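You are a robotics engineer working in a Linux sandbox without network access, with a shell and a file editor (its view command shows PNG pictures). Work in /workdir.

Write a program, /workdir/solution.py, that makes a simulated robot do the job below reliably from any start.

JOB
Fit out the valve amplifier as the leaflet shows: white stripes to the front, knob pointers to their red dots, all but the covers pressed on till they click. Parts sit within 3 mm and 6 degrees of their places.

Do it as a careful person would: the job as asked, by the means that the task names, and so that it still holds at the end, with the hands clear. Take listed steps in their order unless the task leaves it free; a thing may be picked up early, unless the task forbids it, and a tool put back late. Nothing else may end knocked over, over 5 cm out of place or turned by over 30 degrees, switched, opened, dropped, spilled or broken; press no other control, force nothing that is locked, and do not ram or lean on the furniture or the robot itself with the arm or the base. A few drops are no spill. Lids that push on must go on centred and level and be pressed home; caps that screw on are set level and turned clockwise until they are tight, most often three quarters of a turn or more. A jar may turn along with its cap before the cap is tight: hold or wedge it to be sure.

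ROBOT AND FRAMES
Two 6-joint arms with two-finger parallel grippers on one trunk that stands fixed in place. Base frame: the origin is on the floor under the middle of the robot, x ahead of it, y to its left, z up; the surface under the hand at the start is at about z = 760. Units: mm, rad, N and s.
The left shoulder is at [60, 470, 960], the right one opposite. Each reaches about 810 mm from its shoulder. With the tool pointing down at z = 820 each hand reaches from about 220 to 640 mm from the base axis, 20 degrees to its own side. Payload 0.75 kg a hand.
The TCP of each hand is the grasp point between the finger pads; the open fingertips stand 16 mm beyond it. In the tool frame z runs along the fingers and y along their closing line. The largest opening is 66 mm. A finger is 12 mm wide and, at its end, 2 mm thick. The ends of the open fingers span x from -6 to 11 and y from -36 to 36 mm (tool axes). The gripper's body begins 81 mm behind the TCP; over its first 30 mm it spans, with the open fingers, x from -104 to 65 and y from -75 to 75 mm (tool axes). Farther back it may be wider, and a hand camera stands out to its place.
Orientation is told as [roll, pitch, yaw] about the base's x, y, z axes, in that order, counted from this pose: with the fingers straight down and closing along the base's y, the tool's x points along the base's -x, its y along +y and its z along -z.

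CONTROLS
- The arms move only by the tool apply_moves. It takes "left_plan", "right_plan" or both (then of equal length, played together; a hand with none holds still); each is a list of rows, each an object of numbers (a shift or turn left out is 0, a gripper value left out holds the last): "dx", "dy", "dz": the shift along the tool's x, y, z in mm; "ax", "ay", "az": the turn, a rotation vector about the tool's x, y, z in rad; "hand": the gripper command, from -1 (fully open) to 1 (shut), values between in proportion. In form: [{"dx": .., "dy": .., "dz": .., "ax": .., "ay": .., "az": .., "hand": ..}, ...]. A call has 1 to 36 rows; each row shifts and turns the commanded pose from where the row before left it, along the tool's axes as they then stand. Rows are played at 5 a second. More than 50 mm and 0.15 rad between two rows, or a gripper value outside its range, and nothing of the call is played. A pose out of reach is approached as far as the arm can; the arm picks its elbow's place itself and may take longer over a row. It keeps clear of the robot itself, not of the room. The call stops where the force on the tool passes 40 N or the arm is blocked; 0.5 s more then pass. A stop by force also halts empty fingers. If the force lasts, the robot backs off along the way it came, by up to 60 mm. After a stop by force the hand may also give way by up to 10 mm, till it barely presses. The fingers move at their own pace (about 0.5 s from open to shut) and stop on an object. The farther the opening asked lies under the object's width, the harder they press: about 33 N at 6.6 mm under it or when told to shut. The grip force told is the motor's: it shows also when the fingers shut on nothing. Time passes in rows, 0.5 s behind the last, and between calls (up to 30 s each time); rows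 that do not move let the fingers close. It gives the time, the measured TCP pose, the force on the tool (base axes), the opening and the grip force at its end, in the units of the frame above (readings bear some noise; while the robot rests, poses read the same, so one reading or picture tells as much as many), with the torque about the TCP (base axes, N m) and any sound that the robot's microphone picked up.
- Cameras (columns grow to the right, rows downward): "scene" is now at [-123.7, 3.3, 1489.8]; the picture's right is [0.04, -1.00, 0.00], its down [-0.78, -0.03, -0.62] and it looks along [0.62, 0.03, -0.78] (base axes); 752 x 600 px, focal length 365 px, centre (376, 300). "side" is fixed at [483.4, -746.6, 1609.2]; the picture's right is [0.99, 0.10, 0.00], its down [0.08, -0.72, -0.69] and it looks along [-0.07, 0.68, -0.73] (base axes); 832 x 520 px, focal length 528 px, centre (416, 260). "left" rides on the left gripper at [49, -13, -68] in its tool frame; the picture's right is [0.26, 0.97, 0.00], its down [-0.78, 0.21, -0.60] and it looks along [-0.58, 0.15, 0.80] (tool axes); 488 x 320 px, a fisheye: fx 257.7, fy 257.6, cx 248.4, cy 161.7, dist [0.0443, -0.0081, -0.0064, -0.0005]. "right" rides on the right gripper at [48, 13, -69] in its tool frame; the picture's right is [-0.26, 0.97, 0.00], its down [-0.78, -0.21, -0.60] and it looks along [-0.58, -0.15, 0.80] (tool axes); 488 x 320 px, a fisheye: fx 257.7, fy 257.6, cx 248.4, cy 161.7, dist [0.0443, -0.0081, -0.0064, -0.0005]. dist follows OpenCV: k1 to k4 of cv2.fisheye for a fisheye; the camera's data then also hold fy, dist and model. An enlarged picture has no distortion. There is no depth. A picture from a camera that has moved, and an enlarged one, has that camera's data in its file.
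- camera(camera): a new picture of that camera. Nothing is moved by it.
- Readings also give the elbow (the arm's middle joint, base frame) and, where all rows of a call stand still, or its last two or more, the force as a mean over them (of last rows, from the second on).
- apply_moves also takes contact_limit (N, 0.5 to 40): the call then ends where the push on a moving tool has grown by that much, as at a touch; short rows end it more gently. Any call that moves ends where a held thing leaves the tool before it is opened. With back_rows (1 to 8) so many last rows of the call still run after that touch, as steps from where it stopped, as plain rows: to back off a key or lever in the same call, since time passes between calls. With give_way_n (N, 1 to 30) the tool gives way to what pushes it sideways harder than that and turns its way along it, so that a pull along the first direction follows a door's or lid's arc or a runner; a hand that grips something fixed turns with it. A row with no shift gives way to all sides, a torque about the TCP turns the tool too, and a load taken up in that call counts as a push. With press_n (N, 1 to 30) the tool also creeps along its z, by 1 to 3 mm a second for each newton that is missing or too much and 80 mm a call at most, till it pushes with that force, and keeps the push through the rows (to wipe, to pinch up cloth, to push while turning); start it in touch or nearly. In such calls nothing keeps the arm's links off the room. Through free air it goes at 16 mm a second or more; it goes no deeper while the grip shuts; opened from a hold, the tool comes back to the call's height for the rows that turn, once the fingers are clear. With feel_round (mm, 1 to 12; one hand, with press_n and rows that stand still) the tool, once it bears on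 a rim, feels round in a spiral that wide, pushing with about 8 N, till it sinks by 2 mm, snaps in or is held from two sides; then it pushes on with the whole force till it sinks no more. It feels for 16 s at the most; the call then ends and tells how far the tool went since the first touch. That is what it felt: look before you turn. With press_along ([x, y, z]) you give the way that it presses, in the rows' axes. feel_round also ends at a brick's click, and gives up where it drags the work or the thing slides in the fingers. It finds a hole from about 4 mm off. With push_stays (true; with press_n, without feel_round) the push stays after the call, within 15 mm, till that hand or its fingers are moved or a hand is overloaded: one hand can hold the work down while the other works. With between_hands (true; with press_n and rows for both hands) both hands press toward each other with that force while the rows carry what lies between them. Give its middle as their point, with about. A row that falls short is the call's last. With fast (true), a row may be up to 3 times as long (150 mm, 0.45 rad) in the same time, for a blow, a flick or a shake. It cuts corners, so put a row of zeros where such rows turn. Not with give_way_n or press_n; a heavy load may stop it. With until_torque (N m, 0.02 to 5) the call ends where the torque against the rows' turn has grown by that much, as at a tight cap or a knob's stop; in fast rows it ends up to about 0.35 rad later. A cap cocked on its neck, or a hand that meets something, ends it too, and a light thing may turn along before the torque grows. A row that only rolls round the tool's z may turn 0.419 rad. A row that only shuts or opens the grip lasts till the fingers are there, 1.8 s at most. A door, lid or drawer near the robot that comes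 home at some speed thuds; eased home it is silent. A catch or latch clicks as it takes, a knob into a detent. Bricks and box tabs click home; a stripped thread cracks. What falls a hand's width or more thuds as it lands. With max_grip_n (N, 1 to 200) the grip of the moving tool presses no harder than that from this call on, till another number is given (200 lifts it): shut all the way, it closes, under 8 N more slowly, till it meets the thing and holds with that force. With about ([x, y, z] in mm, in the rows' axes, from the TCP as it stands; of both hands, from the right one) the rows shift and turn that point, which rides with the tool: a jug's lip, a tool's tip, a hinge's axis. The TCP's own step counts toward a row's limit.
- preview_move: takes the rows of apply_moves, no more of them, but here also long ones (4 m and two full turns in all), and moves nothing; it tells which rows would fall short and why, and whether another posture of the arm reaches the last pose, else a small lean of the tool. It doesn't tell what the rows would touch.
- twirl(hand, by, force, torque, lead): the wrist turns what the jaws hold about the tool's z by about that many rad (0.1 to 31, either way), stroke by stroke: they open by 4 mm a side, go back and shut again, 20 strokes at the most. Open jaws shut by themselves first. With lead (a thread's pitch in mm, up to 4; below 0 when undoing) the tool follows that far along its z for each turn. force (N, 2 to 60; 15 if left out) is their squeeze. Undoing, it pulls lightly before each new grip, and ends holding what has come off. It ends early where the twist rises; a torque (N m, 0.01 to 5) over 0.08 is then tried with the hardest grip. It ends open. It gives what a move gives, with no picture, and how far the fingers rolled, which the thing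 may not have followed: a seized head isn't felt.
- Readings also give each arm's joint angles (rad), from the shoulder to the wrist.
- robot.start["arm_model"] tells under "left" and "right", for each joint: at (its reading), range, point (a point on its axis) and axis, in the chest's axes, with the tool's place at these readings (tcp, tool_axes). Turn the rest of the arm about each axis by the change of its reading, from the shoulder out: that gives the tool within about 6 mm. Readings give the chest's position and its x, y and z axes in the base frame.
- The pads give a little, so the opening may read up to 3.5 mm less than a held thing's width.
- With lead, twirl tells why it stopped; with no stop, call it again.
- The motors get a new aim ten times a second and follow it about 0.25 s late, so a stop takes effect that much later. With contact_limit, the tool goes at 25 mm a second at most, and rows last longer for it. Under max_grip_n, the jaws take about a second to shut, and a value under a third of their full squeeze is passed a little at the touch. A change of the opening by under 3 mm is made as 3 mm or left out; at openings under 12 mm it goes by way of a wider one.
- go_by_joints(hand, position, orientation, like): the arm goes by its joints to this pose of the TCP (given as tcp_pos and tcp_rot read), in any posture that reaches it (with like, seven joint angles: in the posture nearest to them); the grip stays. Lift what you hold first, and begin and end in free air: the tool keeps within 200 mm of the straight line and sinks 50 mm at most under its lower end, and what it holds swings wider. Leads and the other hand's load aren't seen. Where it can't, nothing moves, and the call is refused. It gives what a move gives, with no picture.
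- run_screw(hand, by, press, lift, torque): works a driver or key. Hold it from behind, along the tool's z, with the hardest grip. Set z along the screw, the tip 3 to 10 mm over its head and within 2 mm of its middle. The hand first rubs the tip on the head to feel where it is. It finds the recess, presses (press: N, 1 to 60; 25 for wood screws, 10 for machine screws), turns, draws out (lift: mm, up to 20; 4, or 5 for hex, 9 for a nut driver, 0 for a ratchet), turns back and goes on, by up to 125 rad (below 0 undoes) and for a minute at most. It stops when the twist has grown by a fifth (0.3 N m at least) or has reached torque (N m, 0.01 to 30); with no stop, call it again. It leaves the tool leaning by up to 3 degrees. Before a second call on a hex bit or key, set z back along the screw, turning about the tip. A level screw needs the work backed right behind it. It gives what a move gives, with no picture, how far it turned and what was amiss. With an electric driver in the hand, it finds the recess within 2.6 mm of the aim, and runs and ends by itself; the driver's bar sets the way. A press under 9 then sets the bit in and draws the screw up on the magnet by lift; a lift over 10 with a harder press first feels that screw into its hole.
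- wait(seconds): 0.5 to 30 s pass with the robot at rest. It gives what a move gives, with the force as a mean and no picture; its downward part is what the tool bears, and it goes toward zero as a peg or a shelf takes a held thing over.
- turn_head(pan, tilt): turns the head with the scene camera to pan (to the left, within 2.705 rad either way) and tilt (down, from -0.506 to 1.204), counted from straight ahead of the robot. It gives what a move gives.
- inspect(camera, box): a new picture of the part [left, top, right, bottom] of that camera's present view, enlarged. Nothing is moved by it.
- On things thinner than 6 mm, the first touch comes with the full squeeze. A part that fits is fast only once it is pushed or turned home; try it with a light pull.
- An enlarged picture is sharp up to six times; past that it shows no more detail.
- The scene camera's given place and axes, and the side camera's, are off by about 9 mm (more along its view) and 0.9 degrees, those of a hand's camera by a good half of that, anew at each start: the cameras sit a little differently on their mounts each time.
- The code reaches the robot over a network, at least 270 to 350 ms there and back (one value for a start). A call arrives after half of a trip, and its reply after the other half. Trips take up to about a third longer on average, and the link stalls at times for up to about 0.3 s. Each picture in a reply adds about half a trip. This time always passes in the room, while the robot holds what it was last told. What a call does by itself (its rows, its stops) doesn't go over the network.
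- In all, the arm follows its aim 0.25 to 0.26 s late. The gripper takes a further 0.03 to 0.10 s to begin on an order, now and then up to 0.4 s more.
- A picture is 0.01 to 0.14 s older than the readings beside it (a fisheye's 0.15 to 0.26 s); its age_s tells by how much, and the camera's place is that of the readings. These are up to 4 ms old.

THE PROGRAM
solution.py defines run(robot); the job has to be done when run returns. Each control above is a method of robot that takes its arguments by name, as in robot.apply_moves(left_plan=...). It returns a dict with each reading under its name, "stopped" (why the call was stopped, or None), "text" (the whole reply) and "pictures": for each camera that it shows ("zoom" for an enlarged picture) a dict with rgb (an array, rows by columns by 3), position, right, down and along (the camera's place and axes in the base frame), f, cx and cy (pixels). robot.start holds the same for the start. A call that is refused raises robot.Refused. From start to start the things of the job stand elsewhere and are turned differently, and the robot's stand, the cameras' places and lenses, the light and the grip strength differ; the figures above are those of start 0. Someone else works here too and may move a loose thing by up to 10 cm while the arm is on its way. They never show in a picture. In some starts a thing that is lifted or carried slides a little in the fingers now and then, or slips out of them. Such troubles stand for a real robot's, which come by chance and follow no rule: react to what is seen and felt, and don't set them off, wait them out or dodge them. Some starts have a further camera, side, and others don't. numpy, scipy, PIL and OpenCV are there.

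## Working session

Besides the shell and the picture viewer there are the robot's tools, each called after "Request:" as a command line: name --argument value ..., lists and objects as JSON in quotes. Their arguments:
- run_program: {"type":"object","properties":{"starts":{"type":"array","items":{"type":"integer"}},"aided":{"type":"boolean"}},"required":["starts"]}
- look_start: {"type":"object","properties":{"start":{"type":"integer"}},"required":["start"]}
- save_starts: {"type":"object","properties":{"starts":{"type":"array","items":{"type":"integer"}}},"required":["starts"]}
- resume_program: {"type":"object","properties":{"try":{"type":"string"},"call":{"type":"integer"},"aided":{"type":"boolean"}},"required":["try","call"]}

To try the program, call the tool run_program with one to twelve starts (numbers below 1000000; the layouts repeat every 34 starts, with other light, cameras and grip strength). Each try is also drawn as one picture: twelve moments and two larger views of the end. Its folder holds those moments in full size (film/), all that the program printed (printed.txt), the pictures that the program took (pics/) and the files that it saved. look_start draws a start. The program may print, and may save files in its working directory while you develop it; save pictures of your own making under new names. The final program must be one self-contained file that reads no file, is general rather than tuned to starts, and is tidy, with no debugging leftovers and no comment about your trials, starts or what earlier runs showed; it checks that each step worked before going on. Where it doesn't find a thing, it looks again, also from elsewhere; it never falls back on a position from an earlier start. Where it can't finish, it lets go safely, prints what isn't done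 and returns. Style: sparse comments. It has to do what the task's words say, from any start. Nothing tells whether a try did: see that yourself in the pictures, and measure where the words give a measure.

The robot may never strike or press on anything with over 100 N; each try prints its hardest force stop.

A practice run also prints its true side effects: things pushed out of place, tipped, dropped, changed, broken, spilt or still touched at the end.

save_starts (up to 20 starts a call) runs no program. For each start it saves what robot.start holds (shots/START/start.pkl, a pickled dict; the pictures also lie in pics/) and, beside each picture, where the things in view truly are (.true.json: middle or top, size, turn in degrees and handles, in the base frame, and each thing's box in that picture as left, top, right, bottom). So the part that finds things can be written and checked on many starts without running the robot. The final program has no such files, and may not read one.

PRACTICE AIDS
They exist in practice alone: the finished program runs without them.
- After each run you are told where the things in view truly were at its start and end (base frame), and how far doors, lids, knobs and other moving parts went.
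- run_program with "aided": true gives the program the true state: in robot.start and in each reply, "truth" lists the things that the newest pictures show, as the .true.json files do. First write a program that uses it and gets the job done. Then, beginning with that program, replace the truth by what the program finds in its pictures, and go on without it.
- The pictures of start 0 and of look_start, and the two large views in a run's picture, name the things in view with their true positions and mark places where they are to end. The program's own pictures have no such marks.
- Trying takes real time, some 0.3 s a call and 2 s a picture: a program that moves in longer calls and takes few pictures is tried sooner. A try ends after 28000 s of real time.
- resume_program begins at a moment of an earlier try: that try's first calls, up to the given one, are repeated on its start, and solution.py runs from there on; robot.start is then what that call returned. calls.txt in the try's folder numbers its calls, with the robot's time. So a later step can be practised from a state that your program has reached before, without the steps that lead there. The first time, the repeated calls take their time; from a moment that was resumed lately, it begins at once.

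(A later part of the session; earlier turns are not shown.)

```bash
cd /workdir; cat > /tmp/a.py <<'E'
import json,glob,pickle,os
for s in range(36):
    th={}
    for f in glob.glob(f'shots/{s}/pics/*.true.json'):
        for t in json.load(open(f))['things']:
            th[(t['name'],tuple(t['centre']))]=t
    d=pickle.load(open(f'shots/{s}/start.pkl','rb'))
    print('==',s,len(th),list(d['pictures']),d['left_tcp_pos'],d['right_tcp_pos'],d['head pan, tilt'],d['chest position'])
    print('  ','; '.join(f"{t['name'].split()[0][:3]}{t['name'].split()[-1][:1]} {int(t['centre'][0])},{int(t['centre'][1])},{int(t['centre'][2])} y{int(t['yaw'])}"+(f" T{t['tilt']}" if t['tilt'] else '') for t in sorted(th.values(),key=lambda t:t['name'])))
E
python3 /tmp/a.py; python3 -c "import cv2,scipy,numpy;print(cv2.__version__,scipy.__version__,numpy.__version__)"; python3 -c "import torch"; python3 -c "import mujoco"; python3 -c "import matplotlib"; which gcc g++ cc
```

```text
== 0 16 ['scene', 'right', 'left', 'side'] [350.1, 228.9, 1074.9] [284.9, -54.9, 1054.3] [0.04, 0.902] [-0.1, 0.0, 959.9]
   ampk 296,-140,776 y-107; ampk 286,-208,776 y-88; ampk 289,-278,776 y-88; capc 251,337,783 y-51 T90; capc 320,346,783 y100 T90; driv 295,271,799 y-82; driv 370,427,799 y-82; powv 276,414,811 y-82; powv 379,355,811 y-82; powv 389,284,811 y-82; powv 473,368,811 y-82; recv 483,297,817 y-82; trac 468,-145,792 y-88; trac 473,-255,792 y-88; vals 362,-170,786 y-157 T90; vals 373,-318,786 y60 T90
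== 1 16 ['scene', 'right', 'left', 'side'] [351.7, 226.5, 1076.4] [343.5, -83.6, 993.3] [0.0, 0.822] [0.1, -0.0, 960.0]
   ampk 285,-140,776 y-90; ampk 285,-210,776 y-90; ampk 285,-280,776 y-90; capc 303,420,783 y-72 T90; capc 458,435,783 y66 T90; driv 298,310,799 y-94; driv 402,448,799 y-94; powv 307,454,811 y-94; powv 424,363,782 y-17 T91; powv 393,304,811 y-94; powv 492,370,811 y-94; recv 488,298,817 y-94; trac 470,-155,792 y-90; trac 464,-254,792 y-1; vals 231,-132,785 y-174 T78; vals 357,-303,786 y11 T90
== 2 16 ['scene', 'right', 'left', 'side'] [335.6, 114.1, 993.9] [311.5, -169.1, 1090.3] [0.133, 0.927] [0.0, -0.1, 960.1]
   ampk 400,-230,776 y-93; ampk 378,-303,776 y92; ampk 392,-370,776 y-93; capc 543,334,783 y137 T90; capc 444,335,783 y-9 T90; driv 384,200,799 y-94; driv 488,337,799 y-94; powv 393,343,811 y-94; powv 484,265,811 y-94; powv 479,194,811 y-94; powv 578,259,811 y-94; recv 574,188,817 y-94; trac 584,-256,792 y-93; trac 578,-366,792 y-93; vals 452,-218,786 y-68 T90; vals 480,-297,786 y11 T90
== 3 16 ['scene', 'right', 'left', 'side'] [286.3, 47.9, 1058.7] [334.9, -250.0, 1028.4] [-0.033, 0.812] [0.1, 0.1, 959.9]
   ampk 287,-301,776 y-89; ampk 270,-351,776 y-66; ampk 289,-441,776 y-89; capc 259,171,783 y-132 T91; capc 505,280,783 y-160 T90; driv 292,122,799 y-87; driv 381,270,799 y-87; powv 286,266,811 y-87; powv 368,190,811 y-65; powv 387,126,811 y-87; powv 479,202,811 y-87; recv 482,130,817 y-87; trac 474,-333,792 y-105; trac 474,-424,792 y-89; vals 387,-263,786 y-110 T91; vals 366,-483,786 y0 T89
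== 4 16 ['scene', 'right', 'left', 'side'] [266.2, 116.5, 1084.0] [314.5, -162.2, 1049.7] [0.106, 0.733] [-0.0, -0.0, 960.0]
   ampk 335,-190,776 y-90; ampk 335,-260,776 y-90; ampk 351,-342,776 y44; capc 379,311,783 y-110 T90; capc 486,401,783 y20 T90; driv 335,244,799 y-90; driv 430,388,799 y-90; powv 335,388,811 y-90; powv 439,300,813 y72; powv 430,244,811 y-90; powv 525,316,811 y-90; recv 525,244,817 y-90; trac 531,-219,792 y-31; trac 520,-315,792 y-90; vals 432,-146,787 y80 T94; vals 434,-260,786 y-62 T90
== 5 16 ['scene', 'right', 'left', 'side'] [280.7, 74.0, 1051.9] [403.2, -272.4, 1047.4] [-0.113, 0.815] [0.0, 0.1, 959.9]
   ampk 380,-278,776 y-68; ampk 386,-362,776 y-92; ampk 366,-415,776 y-31; capc 382,214,801 y-90; capc 571,287,801 y-90; driv 367,171,783 y123 T94; driv 476,286,799 y-90; powv 381,286,811 y-90; powv 477,214,811 y-90; powv 477,142,811 y-90; powv 552,246,783 y101 T91; recv 572,143,817 y-90; trac 573,-313,792 y-92; trac 569,-423,792 y-92; vals 426,-448,786 y67 T90; vals 498,-402,786 y13 T90
== 6 16 ['scene', 'right', 'left', 'side'] [314.6, 163.9, 1081.6] [271.7, -102.6, 1072.2] [0.117, 1.061] [0.1, -0.2, 960.1]
   ampk 285,-190,776 y-90; ampk 289,-242,776 y-99; ampk 285,-330,776 y-90; capc 342,363,783 y-42 T90; capc 453,365,783 y4 T90; driv 300,222,799 y-87; driv 387,370,799 y-87; powv 293,366,811 y-87; powv 348,320,783 y147 T91; powv 395,226,811 y-87; powv 486,303,811 y-87; recv 490,231,817 y-87; trac 470,-205,792 y-90; trac 456,-303,792 y85; vals 374,-238,786 y32 T90; vals 380,-330,802 y-90
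== 7 16 ['scene', 'right', 'left', 'side'] [273.5, 97.3, 1059.5] [331.5, -124.1, 1030.3] [0.154, 1.042] [0.0, 0.1, 959.8]
   ampk 388,-184,776 y-87; ampk 402,-247,776 y-135; ampk 396,-323,776 y-87; capc 417,298,783 y-7 T90; capc 536,303,783 y7 T90; driv 423,186,775 y-62 T94; driv 488,387,799 y-93; powv 393,392,811 y-93; powv 484,315,811 y-93; powv 479,243,811 y-93; powv 578,309,811 y-93; recv 560,224,817 y112; trac 574,-189,792 y-87; trac 580,-299,792 y-87; vals 474,-193,786 y-131 T90; vals 513,-348,786 y156 T90
== 8 16 ['scene', 'right', 'left', 'side'] [313.4, 165.8, 1097.8] [314.6, -163.1, 1067.8] [0.056, 0.833] [0.1, -0.2, 959.9]
   ampk 315,-182,776 y-92; ampk 332,-254,776 y-88; ampk 334,-324,776 y-88; capc 380,317,783 y52 T90; capc 546,375,783 y113 T90; driv 335,240,799 y-88; driv 425,388,799 y-88; powv 330,384,811 y-88; powv 428,316,811 y-88; powv 430,244,811 y-88; powv 522,319,811 y-88; recv 525,247,817 y-88; trac 516,-194,792 y-88; trac 519,-303,792 y-88; vals 394,-231,786 y-34 T90; vals 412,-298,786 y-10 T90
== 9 16 ['scene', 'right', 'left', 'side'] [334.9, 116.1, 1044.5] [329.1, -130.5, 1046.3] [-0.024, 1.014] [-0.0, 0.0, 960.0]
   ampk 285,-185,776 y-92; ampk 283,-255,776 y-92; ampk 281,-325,776 y-92; capc 316,278,801 y-101 T1; capc 443,298,783 y-23 T90; driv 300,221,799 y-88; driv 390,368,799 y-88; powv 295,365,811 y-88; powv 393,296,811 y-88; powv 395,224,811 y-88; powv 493,316,813 y-155; recv 490,227,817 y-88; trac 469,-205,792 y-92; trac 454,-295,792 y-56; vals 354,-245,787 y-131 T90; vals 373,-361,787 y95 T90
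== 10 16 ['scene', 'right', 'left', 'side'] [335.9, 112.3, 993.7] [331.0, -125.3, 994.5] [0.099, 0.867] [0.1, 0.0, 960.0]
   ampk 409,-181,776 y-101; ampk 395,-250,776 y-101; ampk 382,-318,776 y-101; capc 416,304,801 y-88; capc 611,398,803 y-156; driv 425,249,799 y-158; driv 509,379,799 y-88; powv 414,376,811 y-88; powv 511,307,811 y-88; powv 467,246,783 y163 T91; powv 606,310,811 y-88; recv 608,238,817 y-88; trac 587,-231,792 y-101; trac 566,-339,792 y-101; vals 513,-186,786 y73 T90; vals 475,-374,786 y-3 T90
== 11 16 ['scene', 'right', 'left', 'side'] [345.3, 237.1, 1097.8] [347.6, -66.6, 1016.9] [0.005, 1.026] [-0.1, 0.0, 960.0]
   ampk 300,-127,776 y-95; ampk 294,-197,776 y-95; ampk 288,-267,776 y-95; capc 295,335,783 y-85 T90; capc 503,448,783 y-7 T90; driv 280,303,799 y-90; driv 375,447,799 y-90; powv 280,447,811 y-90; powv 388,344,782 y-75 T91; powv 375,303,811 y-90; powv 470,374,811 y-90; recv 470,302,817 y-90; trac 483,-158,792 y-95; trac 473,-268,792 y-95; vals 361,-174,786 y-109 T90; vals 382,-275,802 y-95
== 12 16 ['scene', 'right', 'left', 'side'] [341.7, 241.7, 1043.5] [340.8, -94.7, 993.8] [0.124, 1.073] [-0.3, 0.0, 959.9]
   ampk 305,-140,776 y-84; ampk 290,-229,776 y-88; ampk 292,-299,776 y-88; capc 349,359,783 y0 T90; capc 455,458,783 y130 T91; driv 316,338,783 y169 T94; driv 380,427,799 y-90; powv 285,427,811 y-90; powv 380,355,811 y-90; powv 360,308,782 y127 T91; powv 475,355,811 y-90; recv 475,283,817 y-90; trac 472,-167,792 y-88; trac 477,-277,792 y-88; vals 350,-191,786 y20 T90; vals 363,-263,786 y-13 T90
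== 13 16 ['scene', 'right', 'left', 'side'] [342.8, 89.8, 993.5] [357.9, -216.3, 1050.5] [-0.03, 0.773] [0.0, 0.1, 960.2]
   ampk 388,-220,776 y-91; ampk 388,-290,776 y-91; ampk 387,-360,776 y-91; capc 391,277,783 y68 T90; capc 527,344,783 y15 T90; driv 394,172,799 y-85; driv 476,323,799 y-85; powv 382,315,811 y-85; powv 483,252,811 y-85; powv 489,180,811 y-85; powv 577,260,811 y-85; recv 584,188,817 y-85; trac 573,-237,792 y-91; trac 572,-347,792 y-91; vals 456,-301,786 y-29 T90; vals 482,-361,802 y-91
== 14 16 ['scene', 'right', 'left', 'side'] [367.4, 311.2, 1083.3] [344.2, -83.4, 1022.9] [0.239, 0.702] [-0.1, 0.1, 960.0]
   ampk 390,-96,776 y-89; ampk 391,-166,776 y-89; ampk 406,-222,776 y19; capc 388,441,783 y54 T90; capc 615,463,783 y-31 T90; driv 385,333,799 y-90; driv 480,477,799 y-90; powv 363,610,775 y92 T91; powv 480,405,811 y-90; powv 465,307,783 y20 T91; powv 575,405,811 y-90; recv 575,333,817 y-90; trac 575,-108,792 y-89; trac 572,-199,792 y-165; vals 450,-158,786 y-127 T90; vals 580,-276,786 y-167 T90
== 15 16 ['scene', 'right', 'left', 'side'] [338.4, 103.0, 994.5] [347.0, -233.9, 1087.2] [-0.112, 0.915] [0.0, 0.0, 960.0]
   ampk 398,-223,776 y-74; ampk 385,-310,776 y-90; ampk 379,-393,776 y-28; capc 380,231,783 y16 T90; capc 591,333,801 y-87; driv 411,177,799 y-86; driv 496,327,799 y-86; powv 401,321,811 y-86; powv 501,255,811 y-86; powv 505,183,811 y-86; powv 607,290,782 y-108 T91; recv 600,189,817 y-86; trac 570,-255,792 y-90; trac 570,-365,792 y-90; vals 489,-278,786 y-60 T90; vals 495,-421,786 y-45 T90
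== 16 16 ['scene', 'right', 'left', 'side'] [288.2, 31.6, 1049.4] [367.1, -271.3, 1031.3] [-0.063, 0.925] [-0.0, -0.1, 960.1]
   ampk 286,-271,776 y-141; ampk 285,-360,776 y-90; ampk 285,-430,776 y-90; capc 313,218,801 y-96; capc 522,299,783 y-155 T91; driv 322,115,783 y-101 T94; driv 379,249,783 y-151 T94; powv 320,289,811 y-96; powv 408,208,811 y-96; powv 400,137,811 y-96; powv 502,199,811 y-96; recv 495,127,817 y-96; trac 469,-289,792 y-170; trac 470,-415,792 y-90; vals 348,-354,786 y44 T90; vals 400,-417,786 y177 T90
== 17 16 ['scene', 'right', 'left', 'side'] [343.1, 239.8, 1095.9] [285.7, -52.2, 1064.9] [0.225, 0.974] [-0.0, 0.0, 959.7]
   ampk 320,-84,776 y-6; ampk 340,-171,776 y-89; ampk 341,-241,776 y-89; capc 344,415,801 y-88; capc 531,493,801 y-88; driv 346,343,799 y-88; driv 436,490,799 y-88; powv 341,487,811 y-88; powv 439,418,811 y-88; powv 423,317,783 y-5 T92; powv 534,421,811 y-88; recv 536,349,817 y-88; trac 524,-114,792 y-89; trac 525,-224,792 y-89; vals 398,-151,786 y69 T90; vals 466,-205,786 y65 T90
== 18 16 ['scene', 'right', 'left', 'side'] [340.2, 96.3, 993.9] [365.2, -256.8, 1041.0] [0.016, 0.991] [0.1, -0.1, 959.9]
   ampk 335,-290,776 y-90; ampk 317,-359,776 y102; ampk 330,-410,776 y-88; capc 371,230,783 y123 T90; capc 487,293,783 y45 T90; driv 325,144,799 y-94; driv 430,281,799 y-94; powv 335,287,811 y-94; powv 425,209,811 y-94; powv 420,137,811 y-94; powv 520,203,811 y-94; recv 515,131,817 y-94; trac 520,-305,792 y-90; trac 534,-433,792 y-85; vals 446,-293,786 y120 T90; vals 453,-368,786 y99 T90
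== 19 16 ['scene', 'right', 'left', 'side'] [324.2, 143.3, 1039.5] [266.0, -115.8, 1070.5] [0.075, 1.112] [-0.2, 0.1, 959.9]
   ampk 285,-206,776 y-90; ampk 284,-276,776 y-90; ampk 275,-360,776 y-156; capc 328,324,783 y-68 T90; capc 437,366,783 y-26 T90; driv 285,233,799 y-90; driv 380,377,799 y-90; powv 285,377,811 y-90; powv 380,305,811 y-90; powv 380,233,811 y-90; powv 475,305,811 y-90; recv 448,178,778 y-88 T91; trac 470,-223,792 y-90; trac 469,-333,792 y-90; vals 396,-206,786 y-105 T90; vals 372,-299,786 y122 T90
== 20 16 ['scene', 'right', 'left', 'side'] [377.0, 181.4, 994.4] [274.6, -94.1, 1072.0] [-0.023, 1.047] [0.0, 0.1, 960.0]
   ampk 403,-196,776 y144; ampk 386,-267,776 y-90; ampk 385,-337,776 y-90; capc 435,314,783 y-108 T90; capc 522,368,783 y170 T90; driv 399,235,799 y-88; driv 490,381,799 y-88; powv 395,379,811 y-88; powv 492,309,811 y-88; powv 484,276,782 y80 T91; powv 587,312,811 y-88; recv 589,240,817 y-88; trac 571,-213,792 y-90; trac 570,-323,792 y-90; vals 481,-197,802 y-90; vals 489,-375,786 y108 T90
== 21 16 ['scene', 'right', 'left', 'side'] [348.8, 65.1, 1037.8] [309.1, -172.9, 1070.3] [-0.037, 0.761] [0.1, -0.2, 960.1]
   ampk 384,-242,776 y45; ampk 395,-307,776 y-95; ampk 388,-376,776 y-95; capc 393,224,783 y152 T90; capc 551,327,783 y-64 T90; driv 413,179,799 y-89; driv 505,325,799 y-89; powv 410,323,811 y-89; powv 506,253,811 y-89; powv 508,181,811 y-89; powv 601,255,811 y-89; recv 603,183,817 y-89; trac 584,-255,792 y-169; trac 573,-379,792 y-95; vals 481,-224,786 y22 T90; vals 482,-428,786 y-71 T90
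== 22 16 ['scene', 'right', 'left', 'side'] [316.3, 159.9, 1063.5] [349.2, -60.2, 993.0] [0.246, 1.037] [0.1, 0.1, 959.9]
   ampk 377,-170,776 y76; ampk 381,-217,776 y-89; ampk 382,-287,776 y-89; capc 546,411,783 y-170 T90; capc 593,417,801 y-101; driv 379,313,799 y-101; driv 500,435,799 y-101; powv 407,454,811 y-101; powv 486,365,811 y-101; powv 472,294,811 y-101; powv 579,346,811 y-101; recv 565,275,817 y-101; trac 566,-159,792 y-89; trac 552,-264,792 y-108; vals 452,-116,786 y-117 T90; vals 479,-226,786 y118 T90
== 23 16 ['scene', 'right', 'left', 'side'] [336.1, 112.2, 1044.9] [321.0, -151.5, 1031.4] [-0.035, 0.787] [-0.0, 0.0, 959.8]
   ampk 406,-264,776 y-129; ampk 392,-317,776 y-90; ampk 395,-406,776 y79; capc 383,247,801 y-85; capc 509,341,783 y152 T90; driv 389,176,799 y-85; driv 472,327,799 y-85; powv 398,294,782 y-61 T91; powv 478,255,811 y-85; powv 483,183,811 y-85; powv 572,263,811 y-85; recv 559,189,817 y-62; trac 576,-261,792 y-90; trac 577,-371,792 y-90; vals 506,-221,786 y49 T90; vals 509,-396,786 y-168 T90
== 24 16 ['scene', 'right', 'left', 'side'] [360.4, 213.5, 1048.2] [339.9, -98.5, 1046.9] [0.159, 1.014] [0.0, 0.1, 959.9]
   ampk 303,-157,776 y-92; ampk 314,-219,776 y-153; ampk 298,-297,776 y-92; capc 343,342,783 y-120 T90; capc 480,425,801 y-86; driv 301,268,799 y-86; driv 386,418,799 y-86; powv 291,411,811 y-86; powv 391,346,811 y-86; powv 396,274,811 y-86; powv 486,353,811 y-86; recv 491,281,817 y-86; trac 487,-179,792 y-92; trac 483,-289,792 y-92; vals 417,-137,786 y28 T90; vals 413,-246,786 y158 T90
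== 25 16 ['scene', 'right', 'left', 'side'] [315.7, 160.8, 1044.9] [367.9, -199.8, 1037.0] [-0.038, 1.107] [0.1, 0.1, 960.1]
   ampk 311,-200,776 y-15; ampk 295,-250,776 y-92; ampk 292,-320,776 y-92; capc 326,288,783 y130 T90; capc 502,398,783 y-153 T91; driv 285,233,799 y-90; driv 380,377,799 y-90; powv 303,353,782 y119 T91; powv 380,305,811 y-90; powv 380,233,811 y-90; powv 475,305,811 y-90; recv 498,177,778 y-93 T91; trac 482,-202,792 y-92; trac 482,-329,792 y-62; vals 419,-204,786 y-94 T90; vals 387,-324,802 y-92
== 26 16 ['scene', 'right', 'left', 'side'] [350.4, 55.1, 1037.0] [297.5, -193.0, 1113.5] [-0.213, 1.026] [0.2, 0.0, 960.0]
   ampk 285,-240,776 y-90; ampk 266,-311,776 y18; ampk 285,-380,776 y-90; capc 298,246,801 y-86; capc 442,236,783 y-3 T90; driv 303,174,799 y-86; driv 387,324,799 y-86; powv 288,278,782 y-95 T91; powv 392,252,811 y-86; powv 397,180,811 y-86; powv 487,259,811 y-86; recv 492,187,817 y-86; trac 470,-255,792 y-90; trac 470,-365,792 y-90; vals 342,-203,786 y-152 T90; vals 375,-406,786 y40 T90
== 27 16 ['scene', 'right', 'left', 'side'] [388.5, 309.2, 1023.8] [342.8, -87.6, 993.2] [0.251, 0.967] [-0.1, -0.0, 959.9]
   ampk 338,-78,776 y-93; ampk 335,-148,776 y-93; ampk 332,-218,776 y-93; capc 395,485,783 y-78 T90; capc 489,479,783 y-51 T90; driv 354,321,799 y-87; driv 442,470,799 y-87; powv 347,465,811 y-87; powv 445,398,811 y-87; powv 449,326,811 y-87; powv 540,402,811 y-87; recv 544,330,817 y-87; trac 522,-101,792 y-93; trac 504,-229,792 y132; vals 401,-102,786 y-16 T90; vals 411,-249,786 y29 T90
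== 28 16 ['scene', 'right', 'left', 'side'] [335.9, 293.7, 1056.7] [289.9, -14.0, 1052.2] [0.035, 0.78] [-0.1, -0.0, 959.9]
   ampk 292,-104,776 y161; ampk 281,-163,776 y-82; ampk 291,-232,776 y-82; capc 331,404,783 y-108 T90; capc 436,402,783 y179 T90; driv 296,330,799 y-87; driv 384,478,799 y-87; powv 289,474,811 y-87; powv 387,406,811 y-87; powv 391,335,811 y-87; powv 482,411,811 y-87; recv 486,339,817 y-87; trac 474,-96,792 y-5; trac 472,-191,792 y-82; vals 273,-46,786 y129 T96; vals 373,-185,786 y38 T90
== 29 16 ['scene', 'right', 'left', 'side'] [338.3, 246.0, 1018.8] [353.0, -23.6, 993.1] [0.237, 0.712] [0.0, -0.1, 959.9]
   ampk 395,-99,776 y-93; ampk 392,-169,776 y-93; ampk 390,-215,776 y28; capc 541,471,783 y-3 T90; capc 600,453,783 y115 T91; driv 376,338,799 y-93; driv 507,469,783 y10 T94; powv 383,481,811 y-93; powv 475,405,811 y-93; powv 471,333,811 y-93; powv 569,401,811 y-93; recv 566,329,817 y-93; trac 579,-124,792 y-93; trac 564,-239,792 y-86; vals 492,-73,786 y-66 T90; vals 466,-170,786 y-34 T90
== 30 16 ['scene', 'right', 'left', 'side'] [349.7, 55.4, 993.2] [289.5, -204.6, 1104.5] [-0.161, 1.044] [-0.0, -0.1, 960.0]
   ampk 290,-313,776 y-106; ampk 285,-360,776 y-90; ampk 285,-430,776 y-90; capc 351,158,783 y-59 T90; capc 451,255,783 y-166 T90; driv 297,121,799 y-88; driv 388,268,799 y-88; powv 293,265,811 y-88; powv 390,196,811 y-88; powv 392,124,811 y-88; powv 485,199,811 y-88; recv 487,127,817 y-88; trac 470,-305,792 y-90; trac 470,-415,792 y-90; vals 357,-254,786 y-28 T90; vals 381,-343,786 y-53 T90
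== 31 16 ['scene', 'right', 'left', 'side'] [410.6, 308.9, 1073.8] [341.8, -90.5, 993.3] [0.255, 0.927] [0.1, 0.2, 959.9]
   ampk 300,-142,776 y134; ampk 290,-229,776 y-92; ampk 295,-297,776 y-15; capc 363,424,783 y82 T90; capc 507,423,801 y-95; driv 314,264,783 y-110 T94; driv 413,432,799 y-95; powv 318,441,811 y-95; powv 406,360,811 y-95; powv 399,289,811 y-95; powv 500,351,811 y-95; recv 494,280,817 y-95; trac 466,-157,792 y-88; trac 451,-282,792 y-69; vals 397,-112,786 y-39 T90; vals 356,-285,786 y-145 T90
== 32 16 ['scene', 'right', 'left', 'side'] [358.6, 215.1, 1030.4] [341.5, -91.7, 994.0] [0.019, 1.122] [-0.0, -0.1, 960.1]
   ampk 298,-159,776 y-99; ampk 294,-204,776 y-92; ampk 292,-274,776 y-92; capc 436,444,783 y-79 T90; capc 432,350,783 y96 T90; driv 287,299,799 y-93; driv 390,438,799 y-93; powv 295,443,811 y-93; powv 386,366,811 y-93; powv 382,294,811 y-93; powv 481,361,811 y-93; recv 477,289,817 y-93; trac 481,-155,792 y-92; trac 492,-278,792 y157; vals 405,-181,786 y-47 T90; vals 381,-309,786 y-125 T90
== 33 16 ['scene', 'right', 'left', 'side'] [432.0, 388.9, 1039.0] [350.2, -54.3, 993.4] [0.063, 0.834] [0.0, 0.1, 959.9]
   ampk 336,-113,776 y-85; ampk 342,-183,776 y-85; ampk 349,-252,776 y-85; capc 323,405,801 y-87; capc 481,506,783 y-125 T90; driv 326,333,799 y-87; driv 414,482,799 y-87; powv 319,477,811 y-87; powv 418,410,811 y-87; powv 421,338,811 y-87; powv 513,415,811 y-87; recv 516,343,817 y-87; trac 532,-126,792 y143; trac 532,-220,792 y-85; vals 424,-72,786 y22 T90; vals 417,-228,786 y-25 T90
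== 34 16 ['scene', 'right', 'left', 'side'] [343.6, 238.5, 1027.0] [341.9, -92.5, 1039.8] [0.063, 0.853] [-0.2, 0.2, 959.8]
   ampk 296,-140,776 y-107; ampk 286,-208,776 y-88; ampk 289,-278,776 y-88; capc 251,337,783 y-51 T90; capc 320,346,783 y100 T90; driv 295,271,799 y-82; driv 370,427,799 y-82; powv 276,414,811 y-82; powv 379,355,811 y-82; powv 389,284,811 y-82; powv 473,368,811 y-82; recv 483,297,817 y-82; trac 468,-145,792 y-88; trac 473,-255,792 y-88; vals 362,-170,786 y-157 T90; vals 373,-318,786 y60 T90
== 35 16 ['scene', 'right', 'left', 'side'] [359.2, 213.8, 1041.0] [350.6, -47.9, 1019.6] [0.007, 1.114] [0.0, -0.1, 960.0]
   ampk 285,-140,776 y-90; ampk 285,-210,776 y-90; ampk 285,-280,776 y-90; capc 303,420,783 y-72 T90; capc 458,435,783 y66 T90; driv 298,310,799 y-94; driv 402,448,799 y-94; powv 307,454,811 y-94; powv 424,363,782 y-17 T91; powv 393,304,811 y-94; powv 492,370,811 y-94; recv 488,298,817 y-94; trac 470,-155,792 y-90; trac 464,-254,792 y-1; vals 231,-132,785 y-174 T78; vals 357,-303,786 y11 T90
4.12.0 1.16.1 2.3.5Traceback (most recent call last):
  File "<string>", line 1, in <module>
    import torch
ModuleNotFoundError: No module named 'torch'
Traceback (most recent call last):
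  File "<string>", line 1, in <module>
    import matplotlib
ModuleNotFoundError: No module named 'matplotlib'
which: no gcc in (/usr/local/sbin:/usr/local/bin:/usr/sbin:/usr/bin:/sbin:/bin)
which: no g++ in (/usr/local/sbin:/usr/local/bin:/usr/sbin:/usr/bin:/sbin:/bin)
which: no cc in (/usr/local/sbin:/usr/local/bin:/usr/sbin:/usr/bin:/sbin:/bin)
```

```bash
cd /workdir; cat > solution.py <<'E'
import numpy as np, cv2, pickle
from scipy.spatial.transform import Rotation as Rot
R0=np.diag([-1.,1,-1])
def pose(r,h):
    return np.array(r[h+'_tcp_pos'],float), Rot.from_euler('xyz',r[h+'_tcp_rot']).as_matrix()@R0
def rows(p,R,q,Q,n):
    out=[];rv=Rot.from_matrix(R.T@Q).as_rotvec()/n
    for i in range(n):
        d=R.T@((q-p)/n)
        out.append(dict(dx=d[0],dy=d[1],dz=d[2],ax=rv[0],ay=rv[1],az=rv[2]))
        R=R@Rot.from_rotvec(rv).as_matrix()
    return out
def run(robot):
    s=robot.start
    print([a for a in dir(robot) if not a.startswith('_')])
    pl,Rl=pose(s,'left');pr,Rr=pose(s,'right')
    r=robot.apply_moves(left_plan=rows(pl,Rl,np.array([300,560,1050.]),R0,12),right_plan=rows(pr,Rr,np.array([300,-560,1050.]),R0,12))
    print(r['text']);print(r.keys(), list(r['pictures']))
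    r=robot.camera(camera='scene');print(r['text'])
    for box in ([395,110,565,240],[400,125,485,185],[480,125,565,185],[400,160,485,235],[480,160,565,235],[275,265,420,370],[165,255,290,385],[410,270,540,390]):
        r=robot.inspect(camera='scene',box=box)
        print(r['text'],{k:(v if k!='rgb' else v.shape) for k,v in r['pictures']['zoom'].items()})
    for box in ([340,180,470,295],[350,110,475,195],[295,290,470,420],[565,200,795,515]):
        r=robot.inspect(camera='side',box=box)
        print(r['text'],{k:(v if k!='rgb' else v.shape) for k,v in r['pictures']['zoom'].items()})
E
```

```text
(no output)
```

Request:
run_program --starts '[0]' --aided true

```text
start 0: the program ran to its end; ended at 10 s after 14 calls; force stops 0; side effects: none; picture: runs/004_start0/film.png
truly, at the start (base frame, mm): transformer cover middle [468.0, -145.0, 792.0], turned -88.0 degrees; transformer cover middle [473.0, -255.0, 792.0], turned -88.0 degrees; power valve middle [276.0, 414.0, 811.0], turned -82.0 degrees; power valve middle [379.0, 355.0, 811.0], turned -82.0 degrees; power valve middle [389.0, 284.0, 811.0], turned -82.0 degrees; power valve middle [473.0, 368.0, 811.0], turned -82.0 degrees; driver valve middle [295.0, 271.0, 799.0], turned -82.0 degrees; driver valve middle [370.0, 427.0, 799.0], turned -82.0 degrees; rectifier valve middle [483.0, 297.0, 817.0], turned -82.0 degrees; capacitor middle [251.0, 337.0, 783.0], turned -51.0 degrees; capacitor middle [320.0, 346.0, 783.0], turned 100.0 degrees; valve shield middle [362.0, -170.0, 786.0], turned -157.0 degrees; valve shield middle [373.0, -318.0, 786.0], turned 60.0 degrees; amplifier knob middle [296.0, -140.0, 776.0], turned -107.0 degrees; amplifier knob middle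 [286.0, -208.0, 776.0], turned -88.0 degrees; amplifier knob middle [289.0, -278.0, 776.0], turned -88.0 degrees
truly, at the end (base frame, mm): transformer cover middle [468.0, -145.0, 792.0], turned -88.0 degrees; transformer cover middle [473.0, -255.0, 792.0], turned -88.0 degrees; power valve middle [276.0, 414.0, 811.0], turned -82.0 degrees; power valve middle [379.0, 355.0, 811.0], turned -82.0 degrees; power valve middle [389.0, 284.0, 811.0], turned -82.0 degrees; power valve middle [473.0, 368.0, 811.0], turned -82.0 degrees; driver valve middle [295.0, 271.0, 799.0], turned -82.0 degrees; driver valve middle [370.0, 427.0, 799.0], turned -82.0 degrees; rectifier valve middle [483.0, 297.0, 817.0], turned -82.0 degrees; capacitor middle [251.0, 337.0, 783.0], turned -51.0 degrees; capacitor middle [320.0, 346.0, 783.0], turned 100.0 degrees; valve shield middle [362.0, -170.0, 786.0], turned -157.0 degrees; valve shield middle [373.0, -318.0, 786.0], turned 60.0 degrees; amplifier knob middle [296.0, -140.0, 776.0], turned -107.0 degrees; amplifier knob middle [286.0, -208.0, 776.0], turned -88.0 degrees; amplifier knob middle [289.0, -278.0, 776.0], turned -88.0 degrees
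848]), 'f': 2921.7, 'cx': -156.0, 'cy': 1120.0, 'age_s': 0.046, 'rgb': (600, 752, 3)}
8.00 times; it has an f, cx and cy of its own {'position': array([-123.7,    3.3, 1489.8]), 'right': array([ 0.0403, -0.9992,  0.    ]), 'down': array([-0.7841, -0.0316, -0.6198]), 'along': array([ 0.6193,  0.025 , -0.7848]), 'f': 2921.7, 'cx': -796.0, 'cy': 1120.0, 'age_s': 0.02, 'rgb': (600, 752, 3)}
5.19 times; it has an f, cx and cy of its own {'position': array([-123.7,    3.3, 1489.8]), 'right': array([ 0.0403, -0.9992,  0.    ]), 'down': array([-0.7841, -0.0316, -0.6198]), 'along': array([ 0.6193,  0.025 , -0.7848]), 'f': 1894.1, 'cx': 523.8, 'cy': 209.2, 'age_s': 0.047, 'rgb': (600, 752, 3)}
4.62 times; it has an f, cx and cy of its own {'position': array([-123.7,    3.3, 1489.8]), 'right': array([ 0.0403, -0.9992,  0.    ]), 'down': array([-0.7841, -0.0316, -0.6198]), 'along': array([ 0.6193,  0.025 , -0.7848]), 'f': 1685.6, 'cx': 1061.4, 'cy': 207.7, 'age_s': 0.018, 'rgb': (600, 752, 3)}
5.00 times; it has an f, cx and cy of its own {'position': array([-123.7,    3.3, 1489.8]), 'right': array([ 0.0403, -0.9992,  0.    ]), 'down': array([-0.7841, -0.0316, -0.6198]), 'along': array([ 0.6193,  0.025 , -0.7848]), 'f': 1826.0, 'cx': -119.0, 'cy': 150.0, 'age_s': 0.036, 'rgb': (600, 752, 3)}
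4.52 times; it has an f, cx and cy of its own {'position': array([ 483.4, -746.6, 1609.2]), 'right': array([0.9946, 0.1037, 0.    ]), 'down': array([ 0.0754, -0.723 , -0.6867]), 'along': array([-0.0712,  0.683 , -0.7269]), 'f': 2387.9, 'cx': 465.7, 'cy': 361.7, 'age_s': 0.026, 'rgb': (520, 832, 3)}
6.12 times; it has an f, cx and cy of its own {'position': array([ 483.4, -746.6, 1609.2]), 'right': array([0.9946, 0.1037, 0.    ]), 'down': array([ 0.0754, -0.723 , -0.6867]), 'along': array([-0.0712,  0.683 , -0.7269]), 'f': 3230.7, 'cx': 437.4, 'cy': 917.6, 'age_s': 0.044, 'rgb': (520, 832, 3)}
4.00 times; it has an f, cx and cy of its own {'position': array([ 483.4, -746.6, 1609.2]), 'right': array([0.9946, 0.1037, 0.    ]), 'down': array([ 0.0754, -0.723 , -0.6867]), 'along': array([-0.0712,  0.683 , -0.7269]), 'f': 2112.4, 'cx': 550.0, 'cy': -120.0, 'age_s': 0.038, 'rgb': (520, 832, 3)}
1.65 times; it has an f, cx and cy of its own {'position': array([ 483.4, -746.6, 1609.2]), 'right': array([0.9946, 0.1037, 0.    ]), 'down': array([ 0.0754, -0.723 , -0.6867]), 'along': array([-0.0712,  0.683 , -0.7269]), 'f': 871.8, 'cx': 145.3, 'cy': 99.0, 'age_s': 0.026, 'rgb': (520, 832, 3)}
```

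```bash
cd /workdir; ls -R runs/004_start0 | head -100; cat runs/004_start0/printed.txt | head -40; cat runs/004_start0/calls.txt
```

```text
runs/004_start0:
calls.txt
film
film.png
pics
printed.txt
solution.py

runs/004_start0/film:
00_0s.png
01_0s.png
02_3s.png
03_3s.png
04_3s.png
05_3s.png
06_9s.png
07_9s.png
08_9s.png
09_9s.png
10_10s.png
11_10s.png

runs/004_start0/pics:
000_left.json
000_left.png
000_right.json
000_right.png
000_scene.json
000_scene.png
000_side.json
000_side.png
002_scene.json
002_scene.png
003_zoom.json
003_zoom.png
004_zoom.json
004_zoom.png
005_zoom.json
005_zoom.png
006_zoom.json
006_zoom.png
007_zoom.json
007_zoom.png
008_zoom.json
008_zoom.png
009_zoom.json
009_zoom.png
010_zoom.json
010_zoom.png
011_zoom.json
011_zoom.png
012_zoom.json
012_zoom.png
014_zoom.json
014_zoom.png
015_zoom.json
015_zoom.png
['Refused', 'start']
t: 3.1
left_tcp_pos: [297.9, 558.4, 1052.4]
left_tcp_rot: [-0.009, -0.002, 0.0]
left_contact_force: [2.0, 0.1, 3.0]
left_ft_torque: [0.01, 0.18, 0.02]
left_width: 65.9
left_finger_force: 0.0
left_joint angles: [-0.363, -0.346, 0.0, 1.951, 0.009, 1.538, -0.365]
left_elbow: [17.0, 454.1, 1262.0]
right_tcp_pos: [296.0, -556.8, 1047.2]
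right_tcp_rot: [0.019, 0.009, 0.002]
right_contact_force: [-4.9, 2.0, -3.9]
right_ft_torque: [0.03, 0.15, 0.0]
right_width: 65.9
right_finger_force: 0.1
right_joint angles: [-0.365, -0.344, 0.0, 1.967, 0.016, 1.534, -0.368]
right_elbow: [18.0, -454.0, 1263.3]
left joints allow a turn about the tool's z of: [2.618, -3.316]
right joints allow a turn about the tool's z of: [3.316, -2.618]
chest position: [-0.1, 0.0, 959.9]
chest axes: [[1.0, 0.0, 0.0], [0.0, 1.0, 0.0], [0.0, 0.0, 1.0]]
head pan, tilt: [0.04, 0.902]
dict_keys(['stopped', 'text', 't', 'left_tcp_pos', 'left_tcp_rot', 'left_contact_force', 'left_ft_torque', 'left_width', 'left_finger_force', 'left_joint angles', 'left_elbow', 'right_tcp_pos', 'right_tcp_rot', 'right_contact_force', 'right_ft_torque', 'right_width', 'right_finger_force', 'right_joint angles', 'right_elbow', "left joints allow a turn about the tool's z of", "right joints allow a turn about the tool's z of", 'chest position', 'chest axes', 'head pan, tilt', 'truth', 'pictures']) []
taken
4.42 times; it has an f, cx and cy of its own {'position': array([-123.7,    3.3, 1489.8]), 'right': array([ 0.0403, -0.9992,  0.    ]), 'down': array([-0.7841, -0.0316, -0.6198]), 'along': array([ 0.6193,  0.025 , -0.7848]), 'f': 1615.5, 'cx': -84.0, 'cy': 852.9, 'age_s': 0.026, 'rgb': (600, 752, 3)}
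8.85 times; it has an f, cx and cy of its own {'position': array([-123.7,    3.3, 1489.8]), 'right': array([ 0.0403, -0.9992,  0.    ]), 'down': array([-0.7841, -0.0316, -0.6198]), 'along': array([ 0.6193,  0.025 , -0.7848]), 'f': 3231.0, 'cx': -212.3, 'cy': 1582.8, 'age_s': 0.024, 'rgb': (600, 752, 3)}
8.85 times; it has an f, cx and cy of its own {'position': array([-123.7,    3.3, 1489.8]), 'right': array([ 0.0403, -0.9992,  0.    ]), 'down': array([-0.7841, -0.0316, -0.6198]), 'along': array([ 0.6193,  0.025 , -0.7848]), 'f': 3231.0, 'cx': -920.1, 'cy': 1582.8, 'age_s': 0.038, 'rgb': (600, 752, 3)}
8.00 times; it has an f, cx and cy of its own {'position': array([-123.7,    3.3, 1489.8]), 'right': array([ 0.0403, -0.9992,  0.    ]), 'down': array([-0.7841, -0.0316, -0.6198]), 'along': array([ 0.6193,  0.025 , -0.7848]), 'f': 2921.7, 'cx': -156.0, 'cy': 1120.0, 'age_s': 0.046, 'rgb': (600, 752, 3)}
8.00 times; it has an f, cx and cy of its own {'position': array([-123.7,    3.3, 1489.8]), 'right': array([ 0.0403, -0.9992,  0.    ]), 'down': array([-0.7841, -0.0316, -0.6198]), 'along': array([ 0.6193,  0.025 , -0.7848]), 'f': 2921.7, 'cx': -796.0, 'cy': 1120.0, 'age_s': 0.02, 'rgb': (600, 752, 3)}
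5.19 times; it has an f, cx and cy of its own {'position': array([-123.7,    3.3, 1489.8]), 'right': array([ 0.0403, -0.9992,  0.    ]), 'down': array([-0.7841, -0.0316, -0.6198]), 'along': array([ 0.6193,  0.025 , -0.7848]), 'f': 1894.1, 'cx': 523.8, 'cy': 209.2, 'age_s': 0.047, 'rgb': (600, 752, 3)}
4.62 times; it has an f, cx and cy of its own {'position': array([-123.7,    3.3, 1489.8]), 'right': array([ 0.0403, -0.9992,  0.    ]), 'down': array([-0.7841, -0.0316, -0.6198]), 'along': array([ 0.6193,  0.025 , -0.7848]), 'f': 1685.6, 'cx': 1061.4, 'cy': 207.7, 'age_s': 0.018, 'rgb': (600, 752, 3)}
5.00 times; it has an f, cx and cy of its own {'position': array([-123.7,    3.3, 1489.8]), 'right': array([ 0.0403, -0.9992,  0.    ]), 'down': array([-0.7841, -0.0316, -0.6198]), 'along': array([ 0.6193,  0.025 , -0.7848]), 'f': 1826.0, 'cx': -119.0, 'cy': 150.0, 'age_s': 0.036, 'rgb': (600, 752, 3)}
4.52 times; it has an f, cx and cy of its own {'position': array([ 483.4, -746.6, 1609.2]), 'right': array([0.9946, 0.1037, 0.    ]), 'down': array([ 0.0754, -0.723 , -0.6867]), 'along': array([-0.0712,  0.683 , -0.7269]), 'f': 2387.9, 'cx': 465.7, 'cy': 361.7, 'age_s': 0.026, 'rgb': (520, 832, 3)}
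6.12 times; it has an f, cx and cy of its own {'position': array([ 483.4, -746.6, 1609.2]), 'right': array([0.9946, 0.1037, 0.    ]), 'down': array([ 0.0754, -0.723 , -0.6867]), 'along': array([-0.0712,  0.683 , -0.7269]), 'f': 3230.7, 'cx': 437.4, 'cy': 917.6, 'age_s': 0.044, 'rgb': (520, 832, 3)}
4.00 times; it has an f, cx and cy of its own {'position': array([ 483.4, -746.6, 1609.2]), 'right': array([0.9946, 0.1037, 0.    ]), 'down': array([ 0.0754, -0.723 , -0.6867]), 'along': array([-0.0712,  0.683 , -0.7269]), 'f': 2112.4, 'cx': 550.0, 'cy': -120.0, 'age_s': 0.038, 'rgb': (520, 832, 3)}
1.65 times; it has an f, cx and cy of its own {'position': array([ 483.4, -746.6, 1609.2]), 'right': array([0.9946, 0.1037, 0.    ]), 'down': array([ 0.0754, -0.723 , -0.6867]), 'along': array([-0.0712,  0.683 , -0.7269]), 'f': 871.8, 'cx': 145.3, 'cy': 99.0, 'age_s': 0.026, 'rgb': (520, 832, 3)}
1 3.1 s apply_moves
2 3.5 s camera
3 4.0 s inspect
4 4.5 s inspect
5 5.1 s inspect
6 5.6 s inspect
7 6.1 s inspect
8 6.6 s inspect
9 7.2 s inspect
10 7.7 s inspect
11 8.2 s inspect
12 8.8 s inspect
13 9.3 s inspect
14 9.8 s inspect
```

View /workdir/runs/004_start0/pics/003_zoom.png

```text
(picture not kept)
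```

View /workdir/runs/004_start0/pics/008_zoom.png

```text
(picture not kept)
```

View /workdir/runs/004_start0/pics/009_zoom.png

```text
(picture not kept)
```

View /workdir/runs/004_start0/pics/010_zoom.png

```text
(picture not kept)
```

View /workdir/runs/004_start0/pics/011_zoom.png

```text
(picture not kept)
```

View /workdir/runs/004_start0/pics/012_zoom.png

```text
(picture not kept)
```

View /workdir/runs/004_start0/pics/007_zoom.png

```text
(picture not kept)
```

View /workdir/runs/004_start0/film.png

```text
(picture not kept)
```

```bash
cd /workdir; mkdir -p v; cat > /tmp/a.py <<'E'
import pickle,cv2,numpy as np
ims=[]
for s in range(36):
    d=pickle.load(open(f'shots/{s}/start.pkl','rb'))
    p=d['pictures']['scene']
    X,Y=np.meshgrid(np.linspace(950,100,170),np.linspace(800,-800,320),indexing='ij')
    P=np.stack([X,Y,760+0*X],-1)-p['position']
    z=P@p['along'];u=p['cx']+p['f']*(P@p['right'])/z;v=p['cy']+p['f']*(P@p['down'])/z
    im=cv2.remap(p['rgb'],u.astype('f4'),v.astype('f4'),cv2.INTER_LINEAR)[:,:,::-1].copy()
    cv2.putText(im,str(s),(3,14),0,.5,(0,255,255))
    ims.append(im)
    l=d['pictures']['left'];r=d['pictures']['right']
    if s<12:print(s,p['position'],p['f'],p['rgb'].shape,l['f'],l['cx'],l['cy'],l['dist'],r['f'],d['pictures']['side']['position'])
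cv2.imwrite('v/m.png',np.vstack([np.hstack(ims[i*5:i*5+5]) for i in range(7)]))
E
python3 /tmp/a.py
```

```text
0 [-123.7    3.3 1489.8] 365.2 (600, 752, 3) 257.7 248.4 161.7 [ 0.0443 -0.0081 -0.0064 -0.0005] 257.7 [ 483.4 -746.6 1609.2]
1 [-118.8   -0.  1496.6] 308.3 (600, 752, 3) 257.7 248.4 161.7 [ 0.0443 -0.0081 -0.0064 -0.0005] 257.7 [ 301.8 -541.5 1764. ]
2 [-126.1   10.8 1487.8] 359.0 (600, 752, 3) 257.7 248.4 161.7 [ 0.0443 -0.0081 -0.0064 -0.0005] 257.7 [  226.2 -1120.6  1620.5]
3 [-118.2   -2.9 1497.7] 341.3 (600, 752, 3) 257.7 248.4 161.7 [ 0.0443 -0.0081 -0.0064 -0.0005] 257.7 [ 103.5 -675.9 1732.7]
4 [-114.4    9.9 1504.8] 389.9 (600, 752, 3) 257.7 248.4 161.7 [ 0.0443 -0.0081 -0.0064 -0.0005] 257.7 [-366.4 -817.4 1603.7]
5 [-118.8  -10.1 1497.4] 378.1 (600, 752, 3) 257.7 248.4 161.7 [ 0.0443 -0.0081 -0.0064 -0.0005] 257.7 [  81.3 -619.6 1711.4]
6 [-135.5    8.5 1477.5] 367.0 (600, 752, 3) 257.7 248.4 161.7 [ 0.0443 -0.0081 -0.0064 -0.0005] 257.7 [-306.8 -771.6 1751.6]
7 [-134.5   11.2 1478.8] 283.8 (600, 752, 3) 257.7 248.4 161.7 [ 0.0443 -0.0081 -0.0064 -0.0005] 257.7 [ 620.6 -960.7 1821. ]
8 [-118.9    5.  1495.1] 310.7 (600, 752, 3) 257.7 248.4 161.7 [ 0.0443 -0.0081 -0.0064 -0.0005] 257.7 [-225.8 -849.3 1768.6]
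9 [-131.5   -1.9 1481. ] 345.5 (600, 752, 3) 257.7 248.4 161.7 [ 0.0443 -0.0081 -0.0064 -0.0005] 257.7 [-127.5 -627.2 1486.2]
10 [-121.9    8.4 1492.7] 372.7 (600, 752, 3) 257.7 248.4 161.7 [ 0.0443 -0.0081 -0.0064 -0.0005] 257.7 [  318.7 -1023.5  1798.2]
11 [-1.324e+02  3.000e-01  1.480e+03] 294.4 (600, 752, 3) 257.7 248.4 161.7 [ 0.0443 -0.0081 -0.0064 -0.0005] 257.7 [ -221.9 -1064.2  2155.5]
```

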